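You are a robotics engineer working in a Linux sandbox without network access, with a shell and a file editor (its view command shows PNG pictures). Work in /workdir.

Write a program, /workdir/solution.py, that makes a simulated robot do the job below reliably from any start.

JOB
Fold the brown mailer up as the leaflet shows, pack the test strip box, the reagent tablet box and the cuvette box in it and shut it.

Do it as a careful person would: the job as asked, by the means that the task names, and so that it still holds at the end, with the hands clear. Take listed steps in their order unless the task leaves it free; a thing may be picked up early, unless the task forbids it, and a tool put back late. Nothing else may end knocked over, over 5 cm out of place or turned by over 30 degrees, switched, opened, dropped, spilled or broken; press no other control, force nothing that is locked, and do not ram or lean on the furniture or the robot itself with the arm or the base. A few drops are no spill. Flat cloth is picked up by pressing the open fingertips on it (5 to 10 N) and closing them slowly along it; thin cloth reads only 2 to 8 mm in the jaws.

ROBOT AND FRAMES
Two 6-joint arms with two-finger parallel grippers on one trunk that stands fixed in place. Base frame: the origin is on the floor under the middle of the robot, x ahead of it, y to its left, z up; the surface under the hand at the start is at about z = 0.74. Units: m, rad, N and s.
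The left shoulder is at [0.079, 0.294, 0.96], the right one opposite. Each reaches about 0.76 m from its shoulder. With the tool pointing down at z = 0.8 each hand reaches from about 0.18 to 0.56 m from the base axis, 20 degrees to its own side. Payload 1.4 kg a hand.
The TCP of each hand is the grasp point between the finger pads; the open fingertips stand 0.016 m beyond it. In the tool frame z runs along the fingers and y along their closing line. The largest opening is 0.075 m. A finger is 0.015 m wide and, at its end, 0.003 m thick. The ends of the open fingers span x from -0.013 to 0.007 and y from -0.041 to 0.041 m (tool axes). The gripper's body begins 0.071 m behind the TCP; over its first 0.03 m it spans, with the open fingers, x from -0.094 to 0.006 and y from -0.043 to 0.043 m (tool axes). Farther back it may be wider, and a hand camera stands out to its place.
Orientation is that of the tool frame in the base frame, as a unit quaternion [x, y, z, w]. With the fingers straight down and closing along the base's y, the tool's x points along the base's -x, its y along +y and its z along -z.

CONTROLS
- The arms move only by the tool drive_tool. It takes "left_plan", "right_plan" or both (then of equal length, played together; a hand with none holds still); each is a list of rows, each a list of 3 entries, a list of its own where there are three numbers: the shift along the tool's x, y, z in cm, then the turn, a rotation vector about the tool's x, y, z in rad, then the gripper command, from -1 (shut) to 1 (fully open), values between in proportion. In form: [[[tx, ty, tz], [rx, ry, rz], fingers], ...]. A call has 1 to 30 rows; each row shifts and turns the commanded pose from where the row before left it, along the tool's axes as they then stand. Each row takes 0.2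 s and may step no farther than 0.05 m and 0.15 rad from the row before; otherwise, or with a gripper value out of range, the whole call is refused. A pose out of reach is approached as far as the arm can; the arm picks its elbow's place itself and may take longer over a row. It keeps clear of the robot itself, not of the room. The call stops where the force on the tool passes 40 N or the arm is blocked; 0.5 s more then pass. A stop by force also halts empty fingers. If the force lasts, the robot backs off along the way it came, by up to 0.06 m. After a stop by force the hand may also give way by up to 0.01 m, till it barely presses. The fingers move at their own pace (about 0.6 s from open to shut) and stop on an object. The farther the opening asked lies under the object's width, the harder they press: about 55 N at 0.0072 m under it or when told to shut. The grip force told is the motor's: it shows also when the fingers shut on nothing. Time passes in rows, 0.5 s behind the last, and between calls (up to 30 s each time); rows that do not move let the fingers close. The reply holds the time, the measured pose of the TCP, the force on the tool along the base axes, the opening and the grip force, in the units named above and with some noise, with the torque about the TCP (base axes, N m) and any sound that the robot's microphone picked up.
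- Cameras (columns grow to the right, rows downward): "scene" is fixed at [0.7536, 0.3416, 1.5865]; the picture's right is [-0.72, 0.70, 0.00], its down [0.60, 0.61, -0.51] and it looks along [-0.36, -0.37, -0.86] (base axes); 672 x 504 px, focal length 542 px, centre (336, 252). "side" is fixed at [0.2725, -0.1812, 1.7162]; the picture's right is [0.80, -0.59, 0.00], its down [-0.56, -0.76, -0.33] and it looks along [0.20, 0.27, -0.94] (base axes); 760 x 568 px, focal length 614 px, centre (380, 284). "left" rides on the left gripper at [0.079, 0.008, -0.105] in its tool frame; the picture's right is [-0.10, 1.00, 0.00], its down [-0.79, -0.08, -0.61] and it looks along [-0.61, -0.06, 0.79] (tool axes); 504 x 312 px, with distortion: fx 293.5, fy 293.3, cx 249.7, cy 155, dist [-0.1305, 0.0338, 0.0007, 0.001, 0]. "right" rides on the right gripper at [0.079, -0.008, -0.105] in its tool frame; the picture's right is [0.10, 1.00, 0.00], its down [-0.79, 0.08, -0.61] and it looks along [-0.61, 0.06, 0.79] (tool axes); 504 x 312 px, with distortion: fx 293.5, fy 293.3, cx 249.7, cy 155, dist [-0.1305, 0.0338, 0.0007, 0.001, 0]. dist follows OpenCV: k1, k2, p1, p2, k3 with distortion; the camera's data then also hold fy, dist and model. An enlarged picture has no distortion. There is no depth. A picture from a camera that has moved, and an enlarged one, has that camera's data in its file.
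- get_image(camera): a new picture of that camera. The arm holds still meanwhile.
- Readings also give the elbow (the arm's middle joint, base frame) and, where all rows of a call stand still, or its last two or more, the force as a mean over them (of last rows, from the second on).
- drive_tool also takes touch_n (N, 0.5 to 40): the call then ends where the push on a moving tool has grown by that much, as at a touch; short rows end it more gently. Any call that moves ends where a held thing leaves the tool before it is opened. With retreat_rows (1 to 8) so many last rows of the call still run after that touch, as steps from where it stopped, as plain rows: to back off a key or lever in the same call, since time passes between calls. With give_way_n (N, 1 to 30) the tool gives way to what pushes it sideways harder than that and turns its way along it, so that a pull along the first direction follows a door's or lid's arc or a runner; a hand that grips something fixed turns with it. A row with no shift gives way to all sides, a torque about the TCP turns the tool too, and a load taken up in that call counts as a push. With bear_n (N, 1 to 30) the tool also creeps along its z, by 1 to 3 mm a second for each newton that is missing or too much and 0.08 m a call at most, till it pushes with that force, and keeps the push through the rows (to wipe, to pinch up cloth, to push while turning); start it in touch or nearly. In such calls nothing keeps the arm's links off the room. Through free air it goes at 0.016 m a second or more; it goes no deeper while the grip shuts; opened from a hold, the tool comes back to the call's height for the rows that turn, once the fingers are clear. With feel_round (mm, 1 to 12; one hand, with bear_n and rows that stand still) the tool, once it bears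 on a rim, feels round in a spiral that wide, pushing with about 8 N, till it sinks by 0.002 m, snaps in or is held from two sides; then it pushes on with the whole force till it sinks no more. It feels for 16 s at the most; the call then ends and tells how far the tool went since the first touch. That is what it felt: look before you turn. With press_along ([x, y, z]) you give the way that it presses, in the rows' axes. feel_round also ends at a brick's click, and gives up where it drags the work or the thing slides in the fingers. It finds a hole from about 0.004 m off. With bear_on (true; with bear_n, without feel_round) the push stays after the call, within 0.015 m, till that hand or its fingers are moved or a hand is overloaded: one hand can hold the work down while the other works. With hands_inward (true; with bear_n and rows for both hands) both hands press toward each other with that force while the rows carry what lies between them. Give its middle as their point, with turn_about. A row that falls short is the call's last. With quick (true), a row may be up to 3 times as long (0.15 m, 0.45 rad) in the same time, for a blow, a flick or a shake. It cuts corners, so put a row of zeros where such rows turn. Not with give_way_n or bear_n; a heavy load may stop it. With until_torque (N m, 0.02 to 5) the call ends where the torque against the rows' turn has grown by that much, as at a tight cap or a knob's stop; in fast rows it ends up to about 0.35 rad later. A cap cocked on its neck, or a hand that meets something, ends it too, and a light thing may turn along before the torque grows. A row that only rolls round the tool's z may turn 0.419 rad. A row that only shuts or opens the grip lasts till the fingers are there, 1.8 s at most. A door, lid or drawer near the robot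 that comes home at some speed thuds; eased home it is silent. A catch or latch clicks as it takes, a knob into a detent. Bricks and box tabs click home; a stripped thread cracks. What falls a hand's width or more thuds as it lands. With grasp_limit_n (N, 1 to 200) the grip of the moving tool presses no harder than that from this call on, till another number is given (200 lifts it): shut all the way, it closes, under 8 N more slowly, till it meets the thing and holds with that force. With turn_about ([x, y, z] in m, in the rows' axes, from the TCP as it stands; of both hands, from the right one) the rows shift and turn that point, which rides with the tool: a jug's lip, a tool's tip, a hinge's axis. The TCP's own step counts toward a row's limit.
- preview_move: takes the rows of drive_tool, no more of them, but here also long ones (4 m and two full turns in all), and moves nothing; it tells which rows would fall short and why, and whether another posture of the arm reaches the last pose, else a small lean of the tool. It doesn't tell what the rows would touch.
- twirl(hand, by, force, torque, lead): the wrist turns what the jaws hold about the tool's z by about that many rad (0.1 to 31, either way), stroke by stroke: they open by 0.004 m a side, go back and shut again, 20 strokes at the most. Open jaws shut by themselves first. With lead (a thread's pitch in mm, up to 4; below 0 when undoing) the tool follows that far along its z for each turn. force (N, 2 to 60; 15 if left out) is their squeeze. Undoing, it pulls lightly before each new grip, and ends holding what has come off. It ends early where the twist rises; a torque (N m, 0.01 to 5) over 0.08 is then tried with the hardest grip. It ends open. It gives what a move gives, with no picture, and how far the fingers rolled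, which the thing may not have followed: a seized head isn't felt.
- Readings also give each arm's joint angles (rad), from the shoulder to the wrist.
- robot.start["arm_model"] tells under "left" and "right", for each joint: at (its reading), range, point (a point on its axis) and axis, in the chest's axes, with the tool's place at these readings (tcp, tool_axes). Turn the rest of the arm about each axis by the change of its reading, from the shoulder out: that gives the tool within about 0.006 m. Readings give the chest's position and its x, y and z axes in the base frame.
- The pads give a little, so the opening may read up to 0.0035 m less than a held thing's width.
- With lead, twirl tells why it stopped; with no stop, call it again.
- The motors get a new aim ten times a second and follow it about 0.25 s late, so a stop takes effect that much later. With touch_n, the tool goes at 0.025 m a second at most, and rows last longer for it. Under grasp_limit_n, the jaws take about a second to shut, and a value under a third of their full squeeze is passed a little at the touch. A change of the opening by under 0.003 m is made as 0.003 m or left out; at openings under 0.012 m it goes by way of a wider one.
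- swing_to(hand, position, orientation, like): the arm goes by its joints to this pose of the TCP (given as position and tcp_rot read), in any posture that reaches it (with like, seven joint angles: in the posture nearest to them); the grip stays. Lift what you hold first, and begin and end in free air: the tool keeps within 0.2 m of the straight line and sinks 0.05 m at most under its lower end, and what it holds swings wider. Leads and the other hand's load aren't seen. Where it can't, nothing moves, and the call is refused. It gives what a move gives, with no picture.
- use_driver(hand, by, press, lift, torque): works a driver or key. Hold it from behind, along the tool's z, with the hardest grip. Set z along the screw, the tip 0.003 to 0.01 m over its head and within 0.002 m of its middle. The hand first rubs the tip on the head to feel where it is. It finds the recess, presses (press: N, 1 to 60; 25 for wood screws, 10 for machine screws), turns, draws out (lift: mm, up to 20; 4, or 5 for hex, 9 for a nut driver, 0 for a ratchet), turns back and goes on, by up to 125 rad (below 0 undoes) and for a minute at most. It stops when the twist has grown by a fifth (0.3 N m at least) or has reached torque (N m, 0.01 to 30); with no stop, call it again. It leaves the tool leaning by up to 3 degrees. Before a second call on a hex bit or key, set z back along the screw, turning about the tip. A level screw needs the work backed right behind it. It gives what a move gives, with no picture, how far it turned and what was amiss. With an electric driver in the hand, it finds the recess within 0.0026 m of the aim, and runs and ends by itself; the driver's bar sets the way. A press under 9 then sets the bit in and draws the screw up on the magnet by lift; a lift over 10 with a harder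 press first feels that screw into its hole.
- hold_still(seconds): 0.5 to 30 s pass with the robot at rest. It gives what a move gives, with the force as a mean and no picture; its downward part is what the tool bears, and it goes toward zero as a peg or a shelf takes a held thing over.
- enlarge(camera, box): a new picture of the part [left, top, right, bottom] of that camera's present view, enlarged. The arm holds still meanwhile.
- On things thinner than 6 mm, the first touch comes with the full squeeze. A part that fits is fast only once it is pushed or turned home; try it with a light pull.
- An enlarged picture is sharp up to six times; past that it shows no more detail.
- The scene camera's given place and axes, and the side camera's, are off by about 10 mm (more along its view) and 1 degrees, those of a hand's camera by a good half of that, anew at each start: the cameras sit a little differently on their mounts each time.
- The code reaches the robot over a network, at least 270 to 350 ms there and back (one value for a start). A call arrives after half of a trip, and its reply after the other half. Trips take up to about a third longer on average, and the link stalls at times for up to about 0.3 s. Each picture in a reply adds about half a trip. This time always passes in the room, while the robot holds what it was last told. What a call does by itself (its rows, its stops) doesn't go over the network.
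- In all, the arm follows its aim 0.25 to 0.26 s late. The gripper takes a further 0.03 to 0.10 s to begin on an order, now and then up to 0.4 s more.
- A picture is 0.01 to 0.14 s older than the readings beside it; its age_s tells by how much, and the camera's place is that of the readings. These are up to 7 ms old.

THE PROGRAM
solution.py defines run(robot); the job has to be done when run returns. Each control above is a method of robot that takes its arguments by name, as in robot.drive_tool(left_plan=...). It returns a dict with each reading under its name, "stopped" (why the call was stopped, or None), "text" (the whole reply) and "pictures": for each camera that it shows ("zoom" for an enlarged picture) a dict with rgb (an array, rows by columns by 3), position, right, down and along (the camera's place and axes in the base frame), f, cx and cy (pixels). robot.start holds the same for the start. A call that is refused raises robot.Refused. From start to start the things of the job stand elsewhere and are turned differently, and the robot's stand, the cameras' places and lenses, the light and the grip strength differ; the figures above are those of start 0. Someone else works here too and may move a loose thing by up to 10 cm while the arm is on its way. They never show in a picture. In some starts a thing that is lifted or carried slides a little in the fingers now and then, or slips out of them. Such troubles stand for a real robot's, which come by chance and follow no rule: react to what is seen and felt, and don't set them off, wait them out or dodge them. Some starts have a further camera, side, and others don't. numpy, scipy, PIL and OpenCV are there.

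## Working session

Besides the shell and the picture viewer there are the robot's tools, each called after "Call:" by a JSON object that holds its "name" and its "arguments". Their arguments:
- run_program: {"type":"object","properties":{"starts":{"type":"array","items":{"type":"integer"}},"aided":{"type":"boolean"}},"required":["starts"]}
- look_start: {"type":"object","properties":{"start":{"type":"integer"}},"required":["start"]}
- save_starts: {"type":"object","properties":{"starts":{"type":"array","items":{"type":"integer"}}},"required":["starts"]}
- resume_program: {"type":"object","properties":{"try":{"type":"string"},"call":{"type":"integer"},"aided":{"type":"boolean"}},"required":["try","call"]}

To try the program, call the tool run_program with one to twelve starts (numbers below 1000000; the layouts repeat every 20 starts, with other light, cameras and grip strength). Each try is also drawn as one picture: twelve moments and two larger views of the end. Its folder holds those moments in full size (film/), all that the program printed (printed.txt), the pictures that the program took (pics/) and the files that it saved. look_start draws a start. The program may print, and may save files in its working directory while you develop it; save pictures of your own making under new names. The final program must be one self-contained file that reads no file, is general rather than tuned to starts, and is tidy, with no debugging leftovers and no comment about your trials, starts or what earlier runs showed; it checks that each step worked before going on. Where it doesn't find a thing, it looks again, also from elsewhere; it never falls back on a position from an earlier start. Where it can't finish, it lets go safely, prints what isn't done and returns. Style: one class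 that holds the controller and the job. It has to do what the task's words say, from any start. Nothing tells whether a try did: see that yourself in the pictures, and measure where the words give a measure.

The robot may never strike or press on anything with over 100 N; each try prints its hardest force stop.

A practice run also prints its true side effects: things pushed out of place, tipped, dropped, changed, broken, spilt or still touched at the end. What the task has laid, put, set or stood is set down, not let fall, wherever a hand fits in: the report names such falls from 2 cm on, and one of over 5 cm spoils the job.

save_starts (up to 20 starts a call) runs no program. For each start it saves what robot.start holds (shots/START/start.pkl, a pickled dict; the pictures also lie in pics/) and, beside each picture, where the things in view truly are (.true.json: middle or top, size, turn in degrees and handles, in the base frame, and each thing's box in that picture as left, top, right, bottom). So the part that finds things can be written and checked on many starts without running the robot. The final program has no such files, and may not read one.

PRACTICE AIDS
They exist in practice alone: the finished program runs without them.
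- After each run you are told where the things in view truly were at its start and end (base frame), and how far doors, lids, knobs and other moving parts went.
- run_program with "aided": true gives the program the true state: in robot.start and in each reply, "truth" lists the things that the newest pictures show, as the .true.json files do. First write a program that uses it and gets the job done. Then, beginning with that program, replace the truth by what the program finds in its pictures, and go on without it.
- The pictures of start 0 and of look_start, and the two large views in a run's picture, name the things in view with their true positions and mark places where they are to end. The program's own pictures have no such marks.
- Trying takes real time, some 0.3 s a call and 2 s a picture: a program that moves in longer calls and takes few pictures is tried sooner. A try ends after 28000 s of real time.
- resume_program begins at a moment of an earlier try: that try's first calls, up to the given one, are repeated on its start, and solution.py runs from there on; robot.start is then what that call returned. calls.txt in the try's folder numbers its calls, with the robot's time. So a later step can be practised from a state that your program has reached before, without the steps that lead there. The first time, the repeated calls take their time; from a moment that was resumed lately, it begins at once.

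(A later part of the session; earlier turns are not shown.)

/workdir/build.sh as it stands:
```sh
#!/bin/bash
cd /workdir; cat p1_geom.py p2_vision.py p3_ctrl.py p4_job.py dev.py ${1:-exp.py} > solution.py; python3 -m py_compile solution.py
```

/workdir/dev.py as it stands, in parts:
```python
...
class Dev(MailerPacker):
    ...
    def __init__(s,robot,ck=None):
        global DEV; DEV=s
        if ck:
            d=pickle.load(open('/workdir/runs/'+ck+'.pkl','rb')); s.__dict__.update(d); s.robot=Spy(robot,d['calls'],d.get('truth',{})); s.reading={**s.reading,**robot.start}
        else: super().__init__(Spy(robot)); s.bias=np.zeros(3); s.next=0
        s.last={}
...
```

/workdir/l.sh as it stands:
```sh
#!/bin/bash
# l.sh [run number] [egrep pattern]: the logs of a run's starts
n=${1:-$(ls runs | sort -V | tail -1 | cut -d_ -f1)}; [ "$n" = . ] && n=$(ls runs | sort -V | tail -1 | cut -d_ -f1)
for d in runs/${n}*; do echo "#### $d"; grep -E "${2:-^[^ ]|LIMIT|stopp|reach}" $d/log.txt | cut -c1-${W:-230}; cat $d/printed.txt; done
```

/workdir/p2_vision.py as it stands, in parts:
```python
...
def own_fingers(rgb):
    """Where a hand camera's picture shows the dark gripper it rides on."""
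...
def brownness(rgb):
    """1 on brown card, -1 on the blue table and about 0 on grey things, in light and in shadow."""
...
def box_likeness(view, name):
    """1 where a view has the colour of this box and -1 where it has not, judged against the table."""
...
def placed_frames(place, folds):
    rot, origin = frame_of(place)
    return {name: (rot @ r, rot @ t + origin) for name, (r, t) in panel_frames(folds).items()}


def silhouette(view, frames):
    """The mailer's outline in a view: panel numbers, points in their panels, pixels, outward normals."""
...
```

Call:
{"name": "run_program", "arguments": {"starts": [16,15,2], "aided": true}}

```text
start 16: the program ran to its end; ended at 267 s after 155 calls; force stops 0; side effects: none; picture: runs/056_start16/film.png
truly, at the start (base frame, m): brown mailer middle [0.356, 0.009, 0.741], turned -85.0 degrees; test strip box middle [0.516, 0.378, 0.748], turned 173.0 degrees; brown mailer inside top [0.36, 0.01, 0.743], turned -85.0 degrees; reagent tablet box middle [0.301, 0.296, 0.749], turned -110.0 degrees; cuvette box middle [0.278, -0.244, 0.748], turned -64.0 degrees; brown mailer right outer wall middle [0.367, -0.119, 0.741], turned to -0.0 degrees (shut 90.0, open 0.0); brown mailer right front ear middle [0.284, -0.117, 0.741], turned to -0.0 degrees (shut 90.0, open 0.0); brown mailer right wall top middle [0.371, -0.153, 0.741], turned to 0.0 degrees (shut 90.0, open 0.0); brown mailer left inner wall middle [0.338, 0.204, 0.741], turned to 0.0 degrees (shut 90.0, open 0.0); brown mailer right inner wall middle [0.374, -0.186, 0.741], turned to 0.0 degrees (shut 90.0, open 0.0); brown mailer front wall middle [0.272, 0.002, 0.741], turned to 0.0 degrees (shut 90.0, open 0.0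); brown mailer right back ear middle [0.449, -0.102, 0.741], turned to 0.0 degrees (shut 90.0, open 0.0); brown mailer left wall top middle [0.341, 0.171, 0.741], turned to 0.0 degrees (shut 90.0, open 0.0); brown mailer back wall middle [0.44, 0.017, 0.741], turned to -0.0 degrees (shut 90.0, open 0.0); brown mailer left outer wall middle [0.344, 0.138, 0.741], turned to -0.0 degrees (shut 90.0, open 0.0); brown mailer left back ear middle [0.428, 0.135, 0.741], turned to 0.0 degrees (shut 90.0, open 0.0)
truly, at the end (base frame, m): brown mailer middle [0.327, 0.002, 0.741], turned -88.0 degrees; test strip box middle [0.41, 0.427, 0.748], turned 90.0 degrees; brown mailer inside top [0.331, 0.002, 0.743], turned -88.0 degrees; reagent tablet box middle [0.53, 0.42, 0.749], turned -90.0 degrees; cuvette box middle [0.405, -0.43, 0.748], turned -90.0 degrees; brown mailer right inner wall middle [0.334, -0.194, 0.742], turned to 0.0 degrees (shut 90.0, open 0.0); brown mailer left inner wall middle [0.319, 0.198, 0.743], turned to -0.1 degrees (shut 90.0, open 0.0); brown mailer left wall top middle [0.32, 0.165, 0.742], turned to -0.0 degrees (shut 90.0, open 0.0); brown mailer right wall top middle [0.333, -0.161, 0.742], turned to 0.0 degrees (shut 90.0, open 0.0); brown mailer left outer wall middle [0.322, 0.131, 0.742], turned to 0.6 degrees (shut 90.0, open 0.0); brown mailer right outer wall middle [0.332, -0.127, 0.742], turned to 0.1 degrees (shut 90.0, open 0.0); brown mailer left front ear middle [0.239, 0.117, 0.742], turned to 0.4 degrees (shut 90.0, open 0.0); brown mailer right front ear middle [0.248, -0.12, 0.742], turned to 0.0 degrees (shut 90.0, open 0.0); brown mailer left back ear middle [0.395, 0.123, 0.764], turned to -0.1 degrees (shut 90.0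, open 0.0); brown mailer right back ear middle [0.404, -0.114, 0.764], turned to 0.0 degrees (shut 90.0, open 0.0); brown mailer left lid wing middle [0.446, 0.116, 0.831], turned to 11.6 degrees (shut 90.0, open 0.0)
truly, parts that move: brown mailer right outer wall turns from 90 (shut) to 0 (open) degrees: -0 at the start, -0 to 0.1 on the way, 0.1 at the end; brown mailer right front ear turns from 90 (shut) to 0 (open) degrees: -0 at the start, -0 to -0 on the way, 0 at the end; brown mailer right wall top turns from 90 (shut) to 0 (open) degrees: 0 at the start, 0 to 0 on the way, 0 at the end; brown mailer left inner wall turns from 90 (shut) to 0 (open) degrees: 0 at the start, -0.1 to 0 on the way, -0.1 at the end; brown mailer right inner wall turns from 90 (shut) to 0 (open) degrees: 0 at the start, 0 to 0 on the way, 0 at the end; brown mailer front wall turns from 90 (shut) to 0 (open) degrees: 0 at the start, 0 to 0 on the way, 0 at the end; brown mailer right back ear turns from 90 (shut) to 0 (open) degrees: 0 at the start, 0 to 0 on the way, 0 at the end; brown mailer left wall top turns from 90 (shut) to 0 (open) degrees: 0 at the start, 0 to 0 on the way, -0 at the end

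start 15: the program ran to its end; ended at 98 s after 61 calls; force stops 0; side effects: none; picture: runs/056_start15/film.png
truly, at the start (base frame, m): brown mailer middle [0.272, 0.086, 0.741], turned -124.0 degrees; test strip box middle [0.288, 0.38, 0.748], turned -94.0 degrees; brown mailer inside top [0.275, 0.084, 0.743], turned -124.0 degrees; reagent tablet box middle [0.487, 0.203, 0.749], turned -46.0 degrees; cuvette box middle [0.376, -0.17, 0.748], turned 18.0 degrees; brown mailer right back ear middle [0.275, -0.059, 0.741], turned to 0.0 degrees (shut 90.0, open 0.0); brown mailer back wall middle [0.342, 0.039, 0.741], turned to -0.0 degrees (shut 90.0, open 0.0); brown mailer right outer wall middle [0.2, -0.021, 0.741], turned to -0.0 degrees (shut 90.0, open 0.0); brown mailer right wall top middle [0.182, -0.05, 0.741], turned to 0.0 degrees (shut 90.0, open 0.0); brown mailer right lid wing middle [0.351, -0.098, 0.741], turned to 0.0 degrees (shut 90.0, open 0.0); brown mailer right inner wall middle [0.163, -0.077, 0.741], turned to 0.0 degrees (shut 90.0, open 0.0); brown mailer lid middle [0.411, -0.006, 0.741], turned to -0.0 degrees (shut 90.0, open 0.0); brown mailer front wall middle [0.202, 0.133, 0.741], turned to 0.0 degrees (shut 90.0, open 0.0); brown mailer left back ear middle [0.407, 0.139, 0.741], turned to 0.0 degrees (shut 90.0, open 0.0); brown mailer left outer wall middle [0.343, 0.194, 0.741], turned to -0.0 degrees (shut 90.0, open 0.0); brown mailer left inner wall middle [0.38, 0.25, 0.741], turned to 0.0 degrees (shut 90.0, open 0.0)
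truly, at the end (base frame, m): brown mailer middle [0.272, 0.086, 0.741], turned -124.0 degrees; test strip box middle [0.288, 0.38, 0.748], turned -94.0 degrees; brown mailer inside top [0.275, 0.084, 0.743], turned -124.0 degrees; reagent tablet box middle [0.487, 0.203, 0.749], turned -46.0 degrees; cuvette box middle [0.376, -0.17, 0.748], turned 18.0 degrees; brown mailer left front ear middle [0.268, 0.231, 0.741], turned to -0.0 degrees (shut 90.0, open 0.0); brown mailer left inner wall middle [0.38, 0.25, 0.741], turned to 0.0 degrees (shut 90.0, open 0.0); brown mailer left wall top middle [0.362, 0.222, 0.741], turned to 0.0 degrees (shut 90.0, open 0.0); brown mailer left outer wall middle [0.343, 0.194, 0.741], turned to -0.0 degrees (shut 90.0, open 0.0); brown mailer front wall middle [0.202, 0.133, 0.741], turned to 0.0 degrees (shut 90.0, open 0.0); brown mailer left back ear middle [0.407, 0.139, 0.741], turned to 0.0 degrees (shut 90.0, open 0.0); brown mailer right lid wing middle [0.351, -0.098, 0.741], turned to 0.0 degrees (shut 90.0, open 0.0); brown mailer right back ear middle [0.275, -0.059, 0.741], turned to 0.0 degrees (shut 90.0, open 0.0); brown mailer right inner wall middle [0.163, -0.077, 0.741], turned to 0.0 degrees (shut 90.0, open 0.0); brown mailer right wall top middle [0.182, -0.05, 0.741], turned to 0.0 degrees (shut 90.0, open 0.0); brown mailer back wall middle [0.342, 0.039, 0.741], turned to -0.0 degrees (shut 90.0, open 0.0)
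truly, parts that move: brown mailer right back ear turns from 90 (shut) to 0 (open) degrees: 0 at the start, 0 to 0 on the way, 0 at the end; brown mailer back wall turns from 90 (shut) to 0 (open) degrees: -0 at the start, -0 to -0 on the way, -0 at the end; brown mailer right outer wall turns from 90 (shut) to 0 (open) degrees: -0 at the start, -0 to -0 on the way, -0 at the end; brown mailer right wall top turns from 90 (shut) to 0 (open) degrees: 0 at the start, 0 to 0 on the way, 0 at the end; brown mailer right lid wing turns from 90 (shut) to 0 (open) degrees: 0 at the start, 0 to 0 on the way, 0 at the end; brown mailer right inner wall turns from 90 (shut) to 0 (open) degrees: 0 at the start, 0 to 0 on the way, 0 at the end; brown mailer lid turns from 90 (shut) to 0 (open) degrees: -0 at the start, -0 to -0 on the way, -0 at the end; brown mailer front wall turns from 90 (shut) to 0 (open) degrees: 0 at the start, 0 to 0 on the way, 0 at the end

start 2: the program ran to its end; ended at 106 s after 68 calls; force stops 0; side effects: none; picture: runs/056_start2/film.png
truly, at the start (base frame, m): brown mailer middle [0.39, 0.005, 0.741], turned -73.0 degrees; test strip box middle [0.538, 0.283, 0.748], turned 91.0 degrees; brown mailer inside top [0.394, 0.006, 0.743], turned -73.0 degrees; reagent tablet box middle [0.669, 0.327, 0.749], turned -153.0 degrees; cuvette box middle [0.362, -0.331, 0.748], turned -63.0 degrees; brown mailer front wall middle [0.31, -0.02, 0.741], turned to -0.0 degrees (shut 90.0, open 0.0); brown mailer right front ear middle [0.346, -0.133, 0.741], turned to -0.0 degrees (shut 90.0, open 0.0); brown mailer left front ear middle [0.276, 0.094, 0.741], turned to -0.0 degrees (shut 90.0, open 0.0); brown mailer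 right outer wall middle [0.429, -0.118, 0.741], turned to -0.0 degrees (shut 90.0, open 0.0); brown mailer right wall top middle [0.439, -0.151, 0.741], turned to 0.0 degrees (shut 90.0, open 0.0); brown mailer left outer wall middle [0.352, 0.128, 0.741], turned to -0.0 degrees (shut 90.0, open 0.0); brown mailer right inner wall middle [0.448, -0.183, 0.741], turned to 0.0 degrees (shut 90.0, open 0.0); brown mailer back wall middle [0.471, 0.03, 0.741], turned to -0.0 degrees (shut 90.0, open 0.0); brown mailer left wall top middle [0.342, 0.16, 0.741], turned to 0.0 degrees (shut 90.0, open 0.0); brown mailer right back ear middle [0.505, -0.084, 0.741], turned to 0.0 degrees (shut 90.0, open 0.0); brown mailer left inner wall middle [0.332, 0.192, 0.741], turned to 0.0 degrees (shut 90.0, open 0.0)
truly, at the end (base frame, m): brown mailer middle [0.39, 0.005, 0.741], turned -73.0 degrees; test strip box middle [0.538, 0.283, 0.748], turned 91.0 degrees; brown mailer inside top [0.394, 0.006, 0.743], turned -73.0 degrees; reagent tablet box middle [0.669, 0.327, 0.749], turned -153.0 degrees; cuvette box middle [0.362, -0.331, 0.748], turned -63.0 degrees; brown mailer left inner wall middle [0.332, 0.192, 0.741], turned to 0.0 degrees (shut 90.0, open 0.0); brown mailer left wall top middle [0.342, 0.16, 0.741], turned to 0.0 degrees (shut 90.0, open 0.0); brown mailer right front ear middle [0.346, -0.133, 0.741], turned to -0.0 degrees (shut 90.0, open 0.0); brown mailer right inner wall middle [0.448, -0.183, 0.741], turned to 0.0 degrees (shut 90.0, open 0.0); brown mailer left outer wall middle [0.352, 0.128, 0.741], turned to -0.0 degrees (shut 90.0, open 0.0); brown mailer right wall top middle [0.439, -0.151, 0.741], turned to 0.0 degrees (shut 90.0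, open 0.0); brown mailer left back ear middle [0.435, 0.143, 0.741], turned to 0.0 degrees (shut 90.0, open 0.0); brown mailer left front ear middle [0.276, 0.094, 0.741], turned to -0.0 degrees (shut 90.0, open 0.0); brown mailer right outer wall middle [0.429, -0.118, 0.741], turned to -0.0 degrees (shut 90.0, open 0.0); brown mailer left lid wing middle [0.518, 0.159, 0.741], turned to 0.0 degrees (shut 90.0, open 0.0); brown mailer front wall middle [0.31, -0.02, 0.741], turned to -0.0 degrees (shut 90.0, open 0.0)
truly, parts that move: brown mailer front wall turns from 90 (shut) to 0 (open) degrees: -0 at the start, -0 to -0 on the way, -0 at the end; brown mailer right front ear turns from 90 (shut) to 0 (open) degrees: -0 at the start, -0 to -0 on the way, -0 at the end; brown mailer left front ear turns from 90 (shut) to 0 (open) degrees: -0 at the start, -0 to -0 on the way, -0 at the end; brown mailer right outer wall turns from 90 (shut) to 0 (open) degrees: -0 at the start, -0 to -0 on the way, -0 at the end; brown mailer right wall top turns from 90 (shut) to 0 (open) degrees: 0 at the start, 0 to 0 on the way, 0 at the end; brown mailer left outer wall turns from 90 (shut) to 0 (open) degrees: -0 at the start, -0 to -0 on the way, -0 at the end; brown mailer right inner wall turns from 90 (shut) to 0 (open) degrees: 0 at the start, 0 to 0 on the way, 0 at the end; brown mailer back wall turns from 90 (shut) to 0 (open) degrees: -0 at the start, -0 to -0 on the way, -0 at the end
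```

```bash
cd /workdir; ./l.sh
```

```text
#### runs/056_start15
== 0 find the mailer: call 0 t 0 real 0
C cost 2.3 shots 12 coarse [288.  96. -32.] -> [275.5  87.4 -33.6] bias [3.5 1.4 0.4]
C free (np.float64(100.0), np.float64(620.0))
== 1 make room for folding: call 29 t 36 real 50
B tsb far 0.39 [291. 382.  -4.] err [-0.5  0.6 -0.4]
B tsb far 0.28 [ 385. -175.  -72.] err [  93.5 -556.4  -68.4]
B tsb far 0.18 [636. 146.  -2.] err [ 344.5 -235.4    1.6]
B tsb far 0.20 [492. -39.  60.] err [ 200.5 -420.4   63.6]
B tsb far 0.09 [495. 147.  80.] err [ 203.5 -234.4   83.6]
B tsb far 0.09 [ 514. -437.  -88.] err [ 222.5 -818.4  -84.4]
B tsb far 0.40 [290. 381.  -4.] err [-1.5 -0.4 -0.4]
B tsb far 0.20 [161. 119. -82.] err [-130.5 -262.4  -78.4]
B tsb far 0.39 [292. 381.  -4.] err [ 0.5 -0.4 -0.4]
B tsb far 0.28 [ 385. -174.  -72.] err [  93.5 -555.4  -68.4]
B tsb far 0.18 [642. 140.  -8.] err [ 350.5 -241.4   -4.4]
B tsb far 0.20 [492. -39.  60.] err [ 200.5 -420.4   63.6]
B tsb far 0.09 [493. 135.  80.] err [ 201.5 -246.4   83.6]
B tsb far 0.11 [ 772. -564.    0.] err [ 480.5 -945.4    3.6]
B tsb far 0.39 [290. 381.  -2.] err [-1.5 -0.4  1.6]
B tsb far 0.19 [162. 115. -82.] err [-129.5 -266.4  -78.4]
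X FAILED make room for folding Trouble('the test strip box was not found')
#### runs/056_start16
== 0 find the mailer: call 0 t 0 real 0
C cost 1.3 shots 12 coarse [366.  12.   4.] -> [349.6   9.2   5.1] bias [-6.4  0.2  0.1]
C free (np.float64(100.0), np.float64(676.0))
== 1 make room for folding: call 29 t 35 real 47
B tsb far 0.18 [492.  80.  -8.] err [ -17.6 -298.2   88.9]
B tsb far 0.17 [ 480. -338.   -2.] err [ -29.6 -716.2  -85.1]
B tsb far 0.77 [513. 379.  84.] err [3.4 0.8 0.9]
B tsb far 0.18 [ 640. -134.    8.] err [ 130.4 -512.2  -75.1]
B tsb near 0.63 [511. 377.  82.] err [ 1.4 -1.2 -1.1]
B rtb far 0.38 [298. 295. -20.] err [ 3.4 -1.2 -0.1]
B rtb far 0.18 [480. -67.  56.] err [ 185.4 -363.2   75.9]
B rtb far 0.18 [634. 146. -10.] err [ 339.4 -150.2    9.9]
B rtb far 0.37 [ 472. -336.    8.] err [ 177.4 -632.2   27.9]
B rtb far 0.09 [495. 117.  80.] err [ 200.4 -179.2  -80.1]
B rtb far 0.09 [ 494. -105.  -80.] err [ 199.4 -401.2  -60.1]
B rtb far 0.72 [294. 296. -18.] err [-0.6 -0.2  1.9]
B rtb far 0.55 [ 116. -334.  -88.] err [-178.6 -630.2  -68.1]
B rtb near 0.70 [296. 297. -20.] err [ 1.4  0.8 -0.1]
B cb far 0.33 [ 665. -217.  -62.] err [393.4  26.8 -88.1]
B cb far 0.47 [769. 470. -38.] err [497.4 713.8 -64.1]
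B cb far 0.37 [695. 175.  -8.] err [423.4 418.8 -34.1]
B cb far 0.37 [666. 155.  62.] err [394.4 398.8  35.9]
B cb far 0.45 [770. 469. -34.] err [498.4 712.8 -60.1]
B cb far 0.38 [ 665. -205.    0.] err [393.4  38.8 -26.1]
B cb far 0.37 [658. 120. -82.] err [386.4 363.8  71.9]
B cb far 0.93 [ 272. -242.   26.] err [ 0.4  1.8 -0.1]
B cb near 0.84 [ 272. -243.   26.] err [ 0.4  0.8 -0.1]
B tsb near 0.61 [511. 378.  82.] err [ 1.4 -0.2 -1.1]
B tsb near 0.64 [405.5 427.3   0. ] err [ 1.9  0.1 -0.1]
B rtb near 0.63 [296. 297. -20.] err [ 1.4  0.8 -0.1]
  LIMIT left [550. 430.  36.] [-14.  93.  -8.  94.  90. -12.]
  LIMIT left [550. 430.  12.] [-14.  95.  -8.  92.  90. -12.]
  LIMIT left [550. 430.   6.] [-14.  96.  -8.  91.  90. -12.]
B rtb near 0.63 [526.7 421.2  -4. ] err [ 3.2  1.  -4.1]
B cb near 0.84 [ 272. -243.   26.] err [ 0.4  0.8 -0.1]
B cb near 0.87 [ 400.2 -431.3    0. ] err [ 1.6 -1.5 -0.1]
== 2 prise the back wall up: call 103 t 170 real 205
S #113 [338.2   3.9   1.8] err [ 0.6 -0.3 -0.3] 
S #123 [335.1   2.    0.8] err [ 0.6 -0.2 -0.3] 
S #139 [320.    1.    2.3] err [-0.5 -0.2  0.2] front=-0(6) back=14(-1)
== 3 lift the back wall: call 139 t 231 real 283
S #155 [320.2   2.3   2.2] err [-0.3  0.1  0.1] back=50 lw=12 lid=1
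== end: call 155 t 266 real 332
E test strip box [  98.4  421.7 -182. ] 0.748 0
E reagent tablet box [218.  410.4  -2. ] 0.749 0
E cuvette box [  62.3 -434.5   -2. ] 0.748 0
#### runs/056_start2
== 0 find the mailer: call 0 t 0 real 0
C cost 1.7 shots 12 coarse [390.  12.  16.] -> [391.    0.7  16.6] bias [ 1.  -4.3 -0.4]
C free (np.float64(100.0), np.float64(768.0))
== 1 make room for folding: call 29 t 37 real 50
B tsb far 0.82 [543. 277.   0.] err [ 4.  -1.7 -0.6]
B tsb far 0.61 [543. 278.  -2.] err [ 4.  -0.7 -2.6]
B tsb near 0.83 [541. 278.   0.] err [ 2.  -0.7 -0.6]
B rtb far 0.34 [677. 313. -34.] err [ 7.  -9.7 29.4]
B rtb far 0.39 [668. 332.  40.] err [ -2.    9.3 -76.6]
B rtb far 0.37 [671. 319. -92.] err [  1.   -3.7 -28.6]
B rtb far 0.18 [ 645. -140.   46.] err [ -25.  -462.7  -70.6]
B rtb far 0.39 [669. 328.  30.] err [ -1.    5.3 -86.6]
B rtb far 0.09 [ 482. -112.  -80.] err [-188.  -434.7  -16.6]
B rtb far 0.26 [ 572. -178.  -84.] err [ -98.  -500.7  -20.6]
B rtb far 0.18 [ 395. -180.  -92.] err [-275.  -502.7  -28.6]
B rtb far 0.33 [671. 315. -98.] err [  1.   -7.7 -34.6]
B rtb far 0.40 [671. 333.  40.] err [  1.   10.3 -76.6]
B rtb far 0.38 [671. 318. -92.] err [  1.   -4.7 -28.6]
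B rtb far 0.18 [ 653. -407.   -2.] err [ -17.  -729.7   61.4]
B rtb far 0.36 [669. 321. -96.] err [ -1.   -1.7 -32.6]
B rtb far 0.09 [480. -97. -80.] err [-190.  -419.7  -16.6]
B rtb far 0.25 [ 575. -185.  -84.] err [ -95.  -507.7  -20.6]
B rtb far 0.18 [ 394. -181.  -92.] err [-276.  -503.7  -28.6]
X FAILED make room for folding Trouble('the reagent tablet box was not found')
```

```bash
cd /workdir; cat > off.py <<'E'
import pickle,json,glob,time,sys
for f in ('p1_geom','p2_vision','p3_ctrl'): exec(open('/workdir/'+f+'.py').read())
np.set_printoptions(precision=1,suppress=True,linewidth=220)
def load(f):
    d=pickle.load(open(f,'rb'))
    for v in d['views']:
        v['rgb']=cv2.imdecode(v['rgb'],1); v['brown']=brownness(v['rgb']); v['hidden']=np.zeros(v['brown'].shape,np.uint8)
        if 'joints' in v: v['hidden']=own_fingers(v['rgb']).astype(np.uint8); v['brown'][v['hidden']>0]=0
    return d
def grey(a): return np.repeat(((np.clip(a,-1,1)+1)*127).astype(np.uint8)[...,None],3,2)
def sheet(ims,cols,w=504,h=312,f='v/s.png'):
    ims=[cv2.resize(i,(w,h),interpolation=cv2.INTER_AREA) for i in ims]; ims+=[ims[0]*0]*(-len(ims)%cols)
    cv2.imwrite('/workdir/'+f,np.concatenate([np.concatenate(ims[k:k+cols],1) for k in range(0,len(ims),cols)])[...,::-1])
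def short(n): return ''.join(w[0] for w in n.split()) if ' ' in n else n
E
cat > t.py <<'E'
exec(open('off.py').read())
ims=[]
for r,idx in (('056_start15',(0,1,6,7)),('056_start2',(3,5,7,9))):
    fs=sorted(glob.glob(f'runs/{r}/box_*'))
    D=[load(fs[i]) for i in idx]
    ims+=[d['views'][0]['rgb'] for d in D]+[grey(box_likeness(d['views'][0],d['name'])) for d in D]
sheet(ims,4,400,248)
E
python3 t.py
```

```text
(no output)
```

View /workdir/v/s.png

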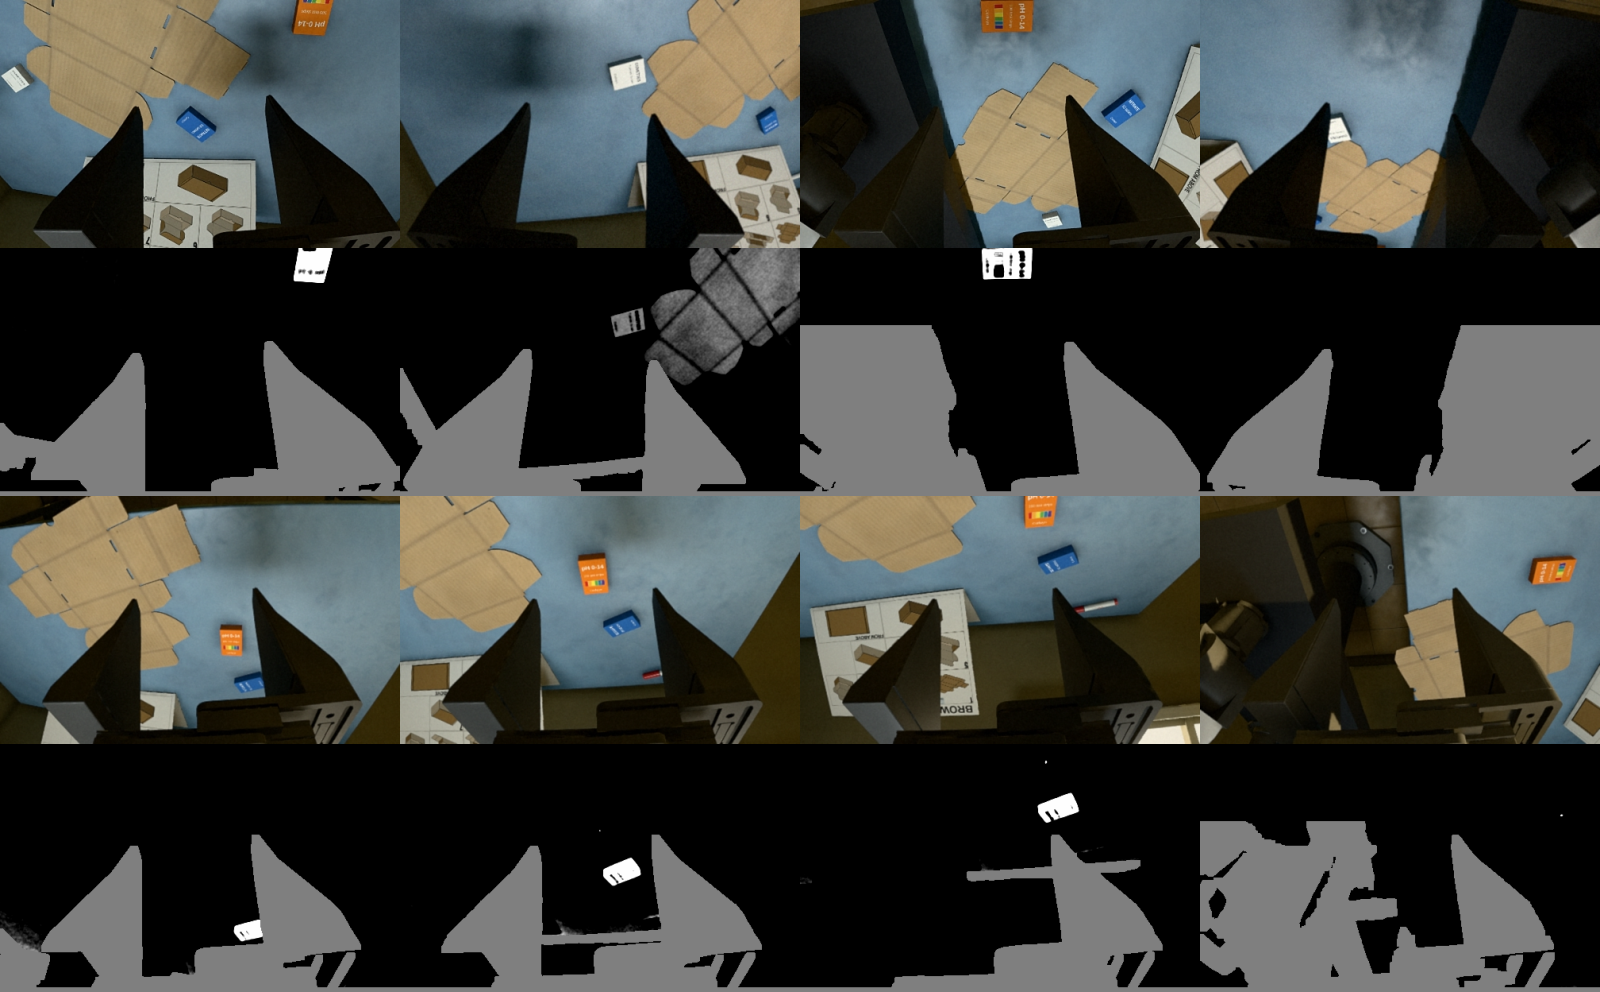

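```bash
cd /workdir; cat >> off.py <<'E'
def overlay(v,place,folds):
    im=v['rgb'].copy(); n,p,px,nm=silhouette(v,placed_frames(place,folds))
    for q in px: im[int(round(q[1])),int(round(q[0]))]=(255,0,0)
    return im
E
cat > t.py <<'E'
exec(open('off.py').read())
ims=[]
for f in sorted(glob.glob('runs/056_start16/sv_*'))[2:]:
    d=load(f); ims+=[overlay(v,d['tplace'],d['tfolds']) for v in d['views'][::2]]+[overlay(v,d['tplace'],d['tfolds']) for v in d['views'][1::2]]
sheet(ims,3,480,297)
E
python3 t.py
```

```text
(no output)
```

View /workdir/v/s.png

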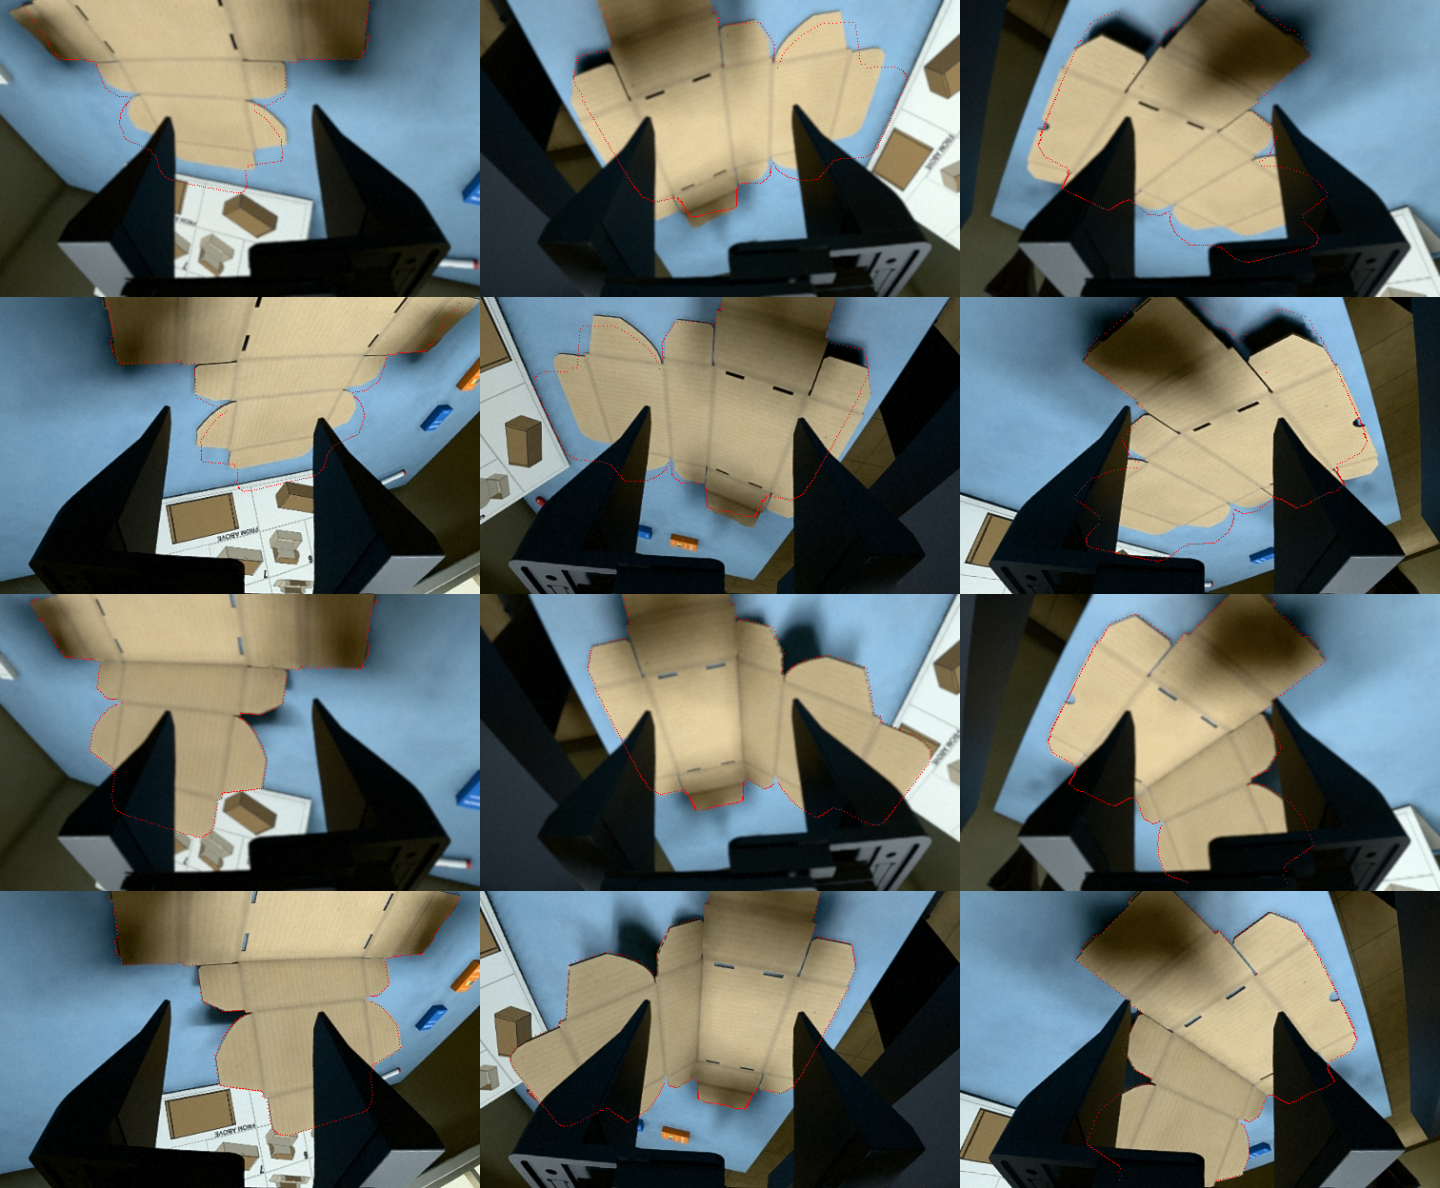

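```bash
cd /workdir; sed -n '/== 2/,$p' runs/056_start16/log.txt | grep -v survey | cut -c1-200; grep -E "pick_up|carry" runs/056_start16/log.txt | cut -c1-160
```

```text
== 2 prise the back wall up: call 103 t 170 real 205
  #104 drag:900 |l [410 121  52] e[0.3 0.9 0.2] F[ 1  0 -2] g0.0 |r [ 410 -122   53] e[-0.1 -2.2  0.5] F[ 0  0 -2] g0.0 > U=-12 V=-4 TH=-3
S #113 [338.2   3.9   1.8] err [ 0.6 -0.3 -0.3] 
  #114 drag:900 |l [410 121  52] e[-0.   1.4  0.4] F[ 2 -1 -2] g0.0 |r [ 410 -121   52] e[-0.3 -1.4  0.3] F[ 2  1 -2] g0.0 > U=-3 V=-2
S #123 [335.1   2.    0.8] err [ 0.6 -0.2 -0.3] 
  #124 prise:921 |l [ 85 103  11] e[ 1.7 -0.2  2.5] F[0 0 2] g62.7 > 
  #125 prise:922 |l [ 84 102  -4] e[ 0.8 -1.4 -4. ] F[ 0  0 23] g62.7 > 
  #126 prise:923 |l [ 85 102  -4] e[ 0.8 -1.  -4.2] F[-1  0 24] g53.4 > 
  #127 prise:924 |l [ 73 104  12] e[-5.7  0.7 -7.1] F[ 3  0 22] g53.1 > back=36 lbe=-3
  #128 wait > 
  #129 prise:926 |l [ 82 101   3] e[-1.5 -1.5 -4. ] F[ 4 -2  3] g27.9 > back=14 lo=2 lbe=0 U=-3 tilt=14
  #130 prise:928 |l [ 73 104  57] e[-0.4  0.9  0.7] F[ 0  1 -3] g62.7 > U=-14
S #139 [320.    1.    2.3] err [-0.5 -0.2  0.2] front=-0(6) back=14(-1)
== 3 lift the back wall: call 139 t 231 real 283
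  #140 lift_back:947 |l [140 190  91] e[0.5 0.2 1. ] F[-6  0 -1] g30.3 |r [-20 -56  45] e[-0.5 -1.1  2.1] F[-1 -2  1] g0.0 > 
  #141 lift_back:948 |l [188 152  34] e[ 1.2 -0.   1.8] F[-1  0  0] g30.3 |r [-11 -34   1] e[-5.8 -4.  -0.9] F[-1 -1 17] g0.0 > tilt=0
  #142 lift_back:949 |l [186 117  32] e[-0.8  0.3  0.2] F[ 2  1 -1] g30.3 > 
  #143 lift_back:950 |l [ 11 117 135] e[-0.6 -0.3  2.6] F[4 3 0] g30.3 > back=97 lw=25 lid=6
  #144 wait > 
  #145 lift_back:952 |l [134 178 116] e[0.7 0.9 0.7] F[-3 -2  1] g30.3 > back=50 lw=12 lid=1
  #146 lift_back:953 |r [-20 -56  44] e[-0.2 -1.3  1.2] F[ 1  2 -3] g0.0 > 
S #155 [320.2   2.3   2.2] err [-0.3  0.1  0.1] back=50 lw=12 lid=1
== end: call 155 t 266 real 332
E test strip box [  98.4  421.7 -182. ] 0.748 0
E reagent tablet box [218.  410.4  -2. ] 0.749 0
E cuvette box [  62.3 -434.5   -2. ] 0.748 0
  #81 pick_up:809 |l [513 378   8] e[ 1.6 -0.2  1.7] F[-5 -2  1] g66.0 > 
  #82 pick_up:811 |l [513 378   7] e[ 1.8 -0.   1. ] F[1 1 0] g41.1 > 
  #83 carry:818 |l [401 429   8] e[ 1.5 -0.7  1.8] F[-1  0  0] g41.1 > 
  #84 carry:825 |l [396 429  96] e[ 1.3 -1.3 -0.3] F[ 1  0 -2] g47.1 > 
  #89 pick_up:809 |l [297 295   8] e[ 1.4 -2.1  1.8] F[-1  0  2] g63.9 > 
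  #90 pick_up:811 |l [297 295   7] e[ 0.8 -1.9  1.4] F[ 1  0 -1] g39.6 > 
  #91 carry:818 |l [526 423   7] e[-24.3  -6.8   1.4] F[3 1 3] g39.6 > 
  #92 carry:825 |l [511 421  86] e[-33.9  -9.  -10.2] F[-1 -1 -1] g45.6 > 
  #97 pick_up:809 |r [ 273 -244    7] e[ 0.7 -0.9  0.6] F[-1  0  2] g68.1 > 
  #98 pick_up:811 |r [ 272 -244    7] e[ 0.2 -1.3  0.6] F[0 0 0] g43.2 > 
  #99 carry:818 |r [ 400 -431    8] e[ 0.2 -1.3  1.7] F[0 0 2] g43.2 > 
  #100 carry:825 |r [ 394 -431   97] e[-0.7 -0.8  0.5] F[-1  0 -2] g49.2 > 
```

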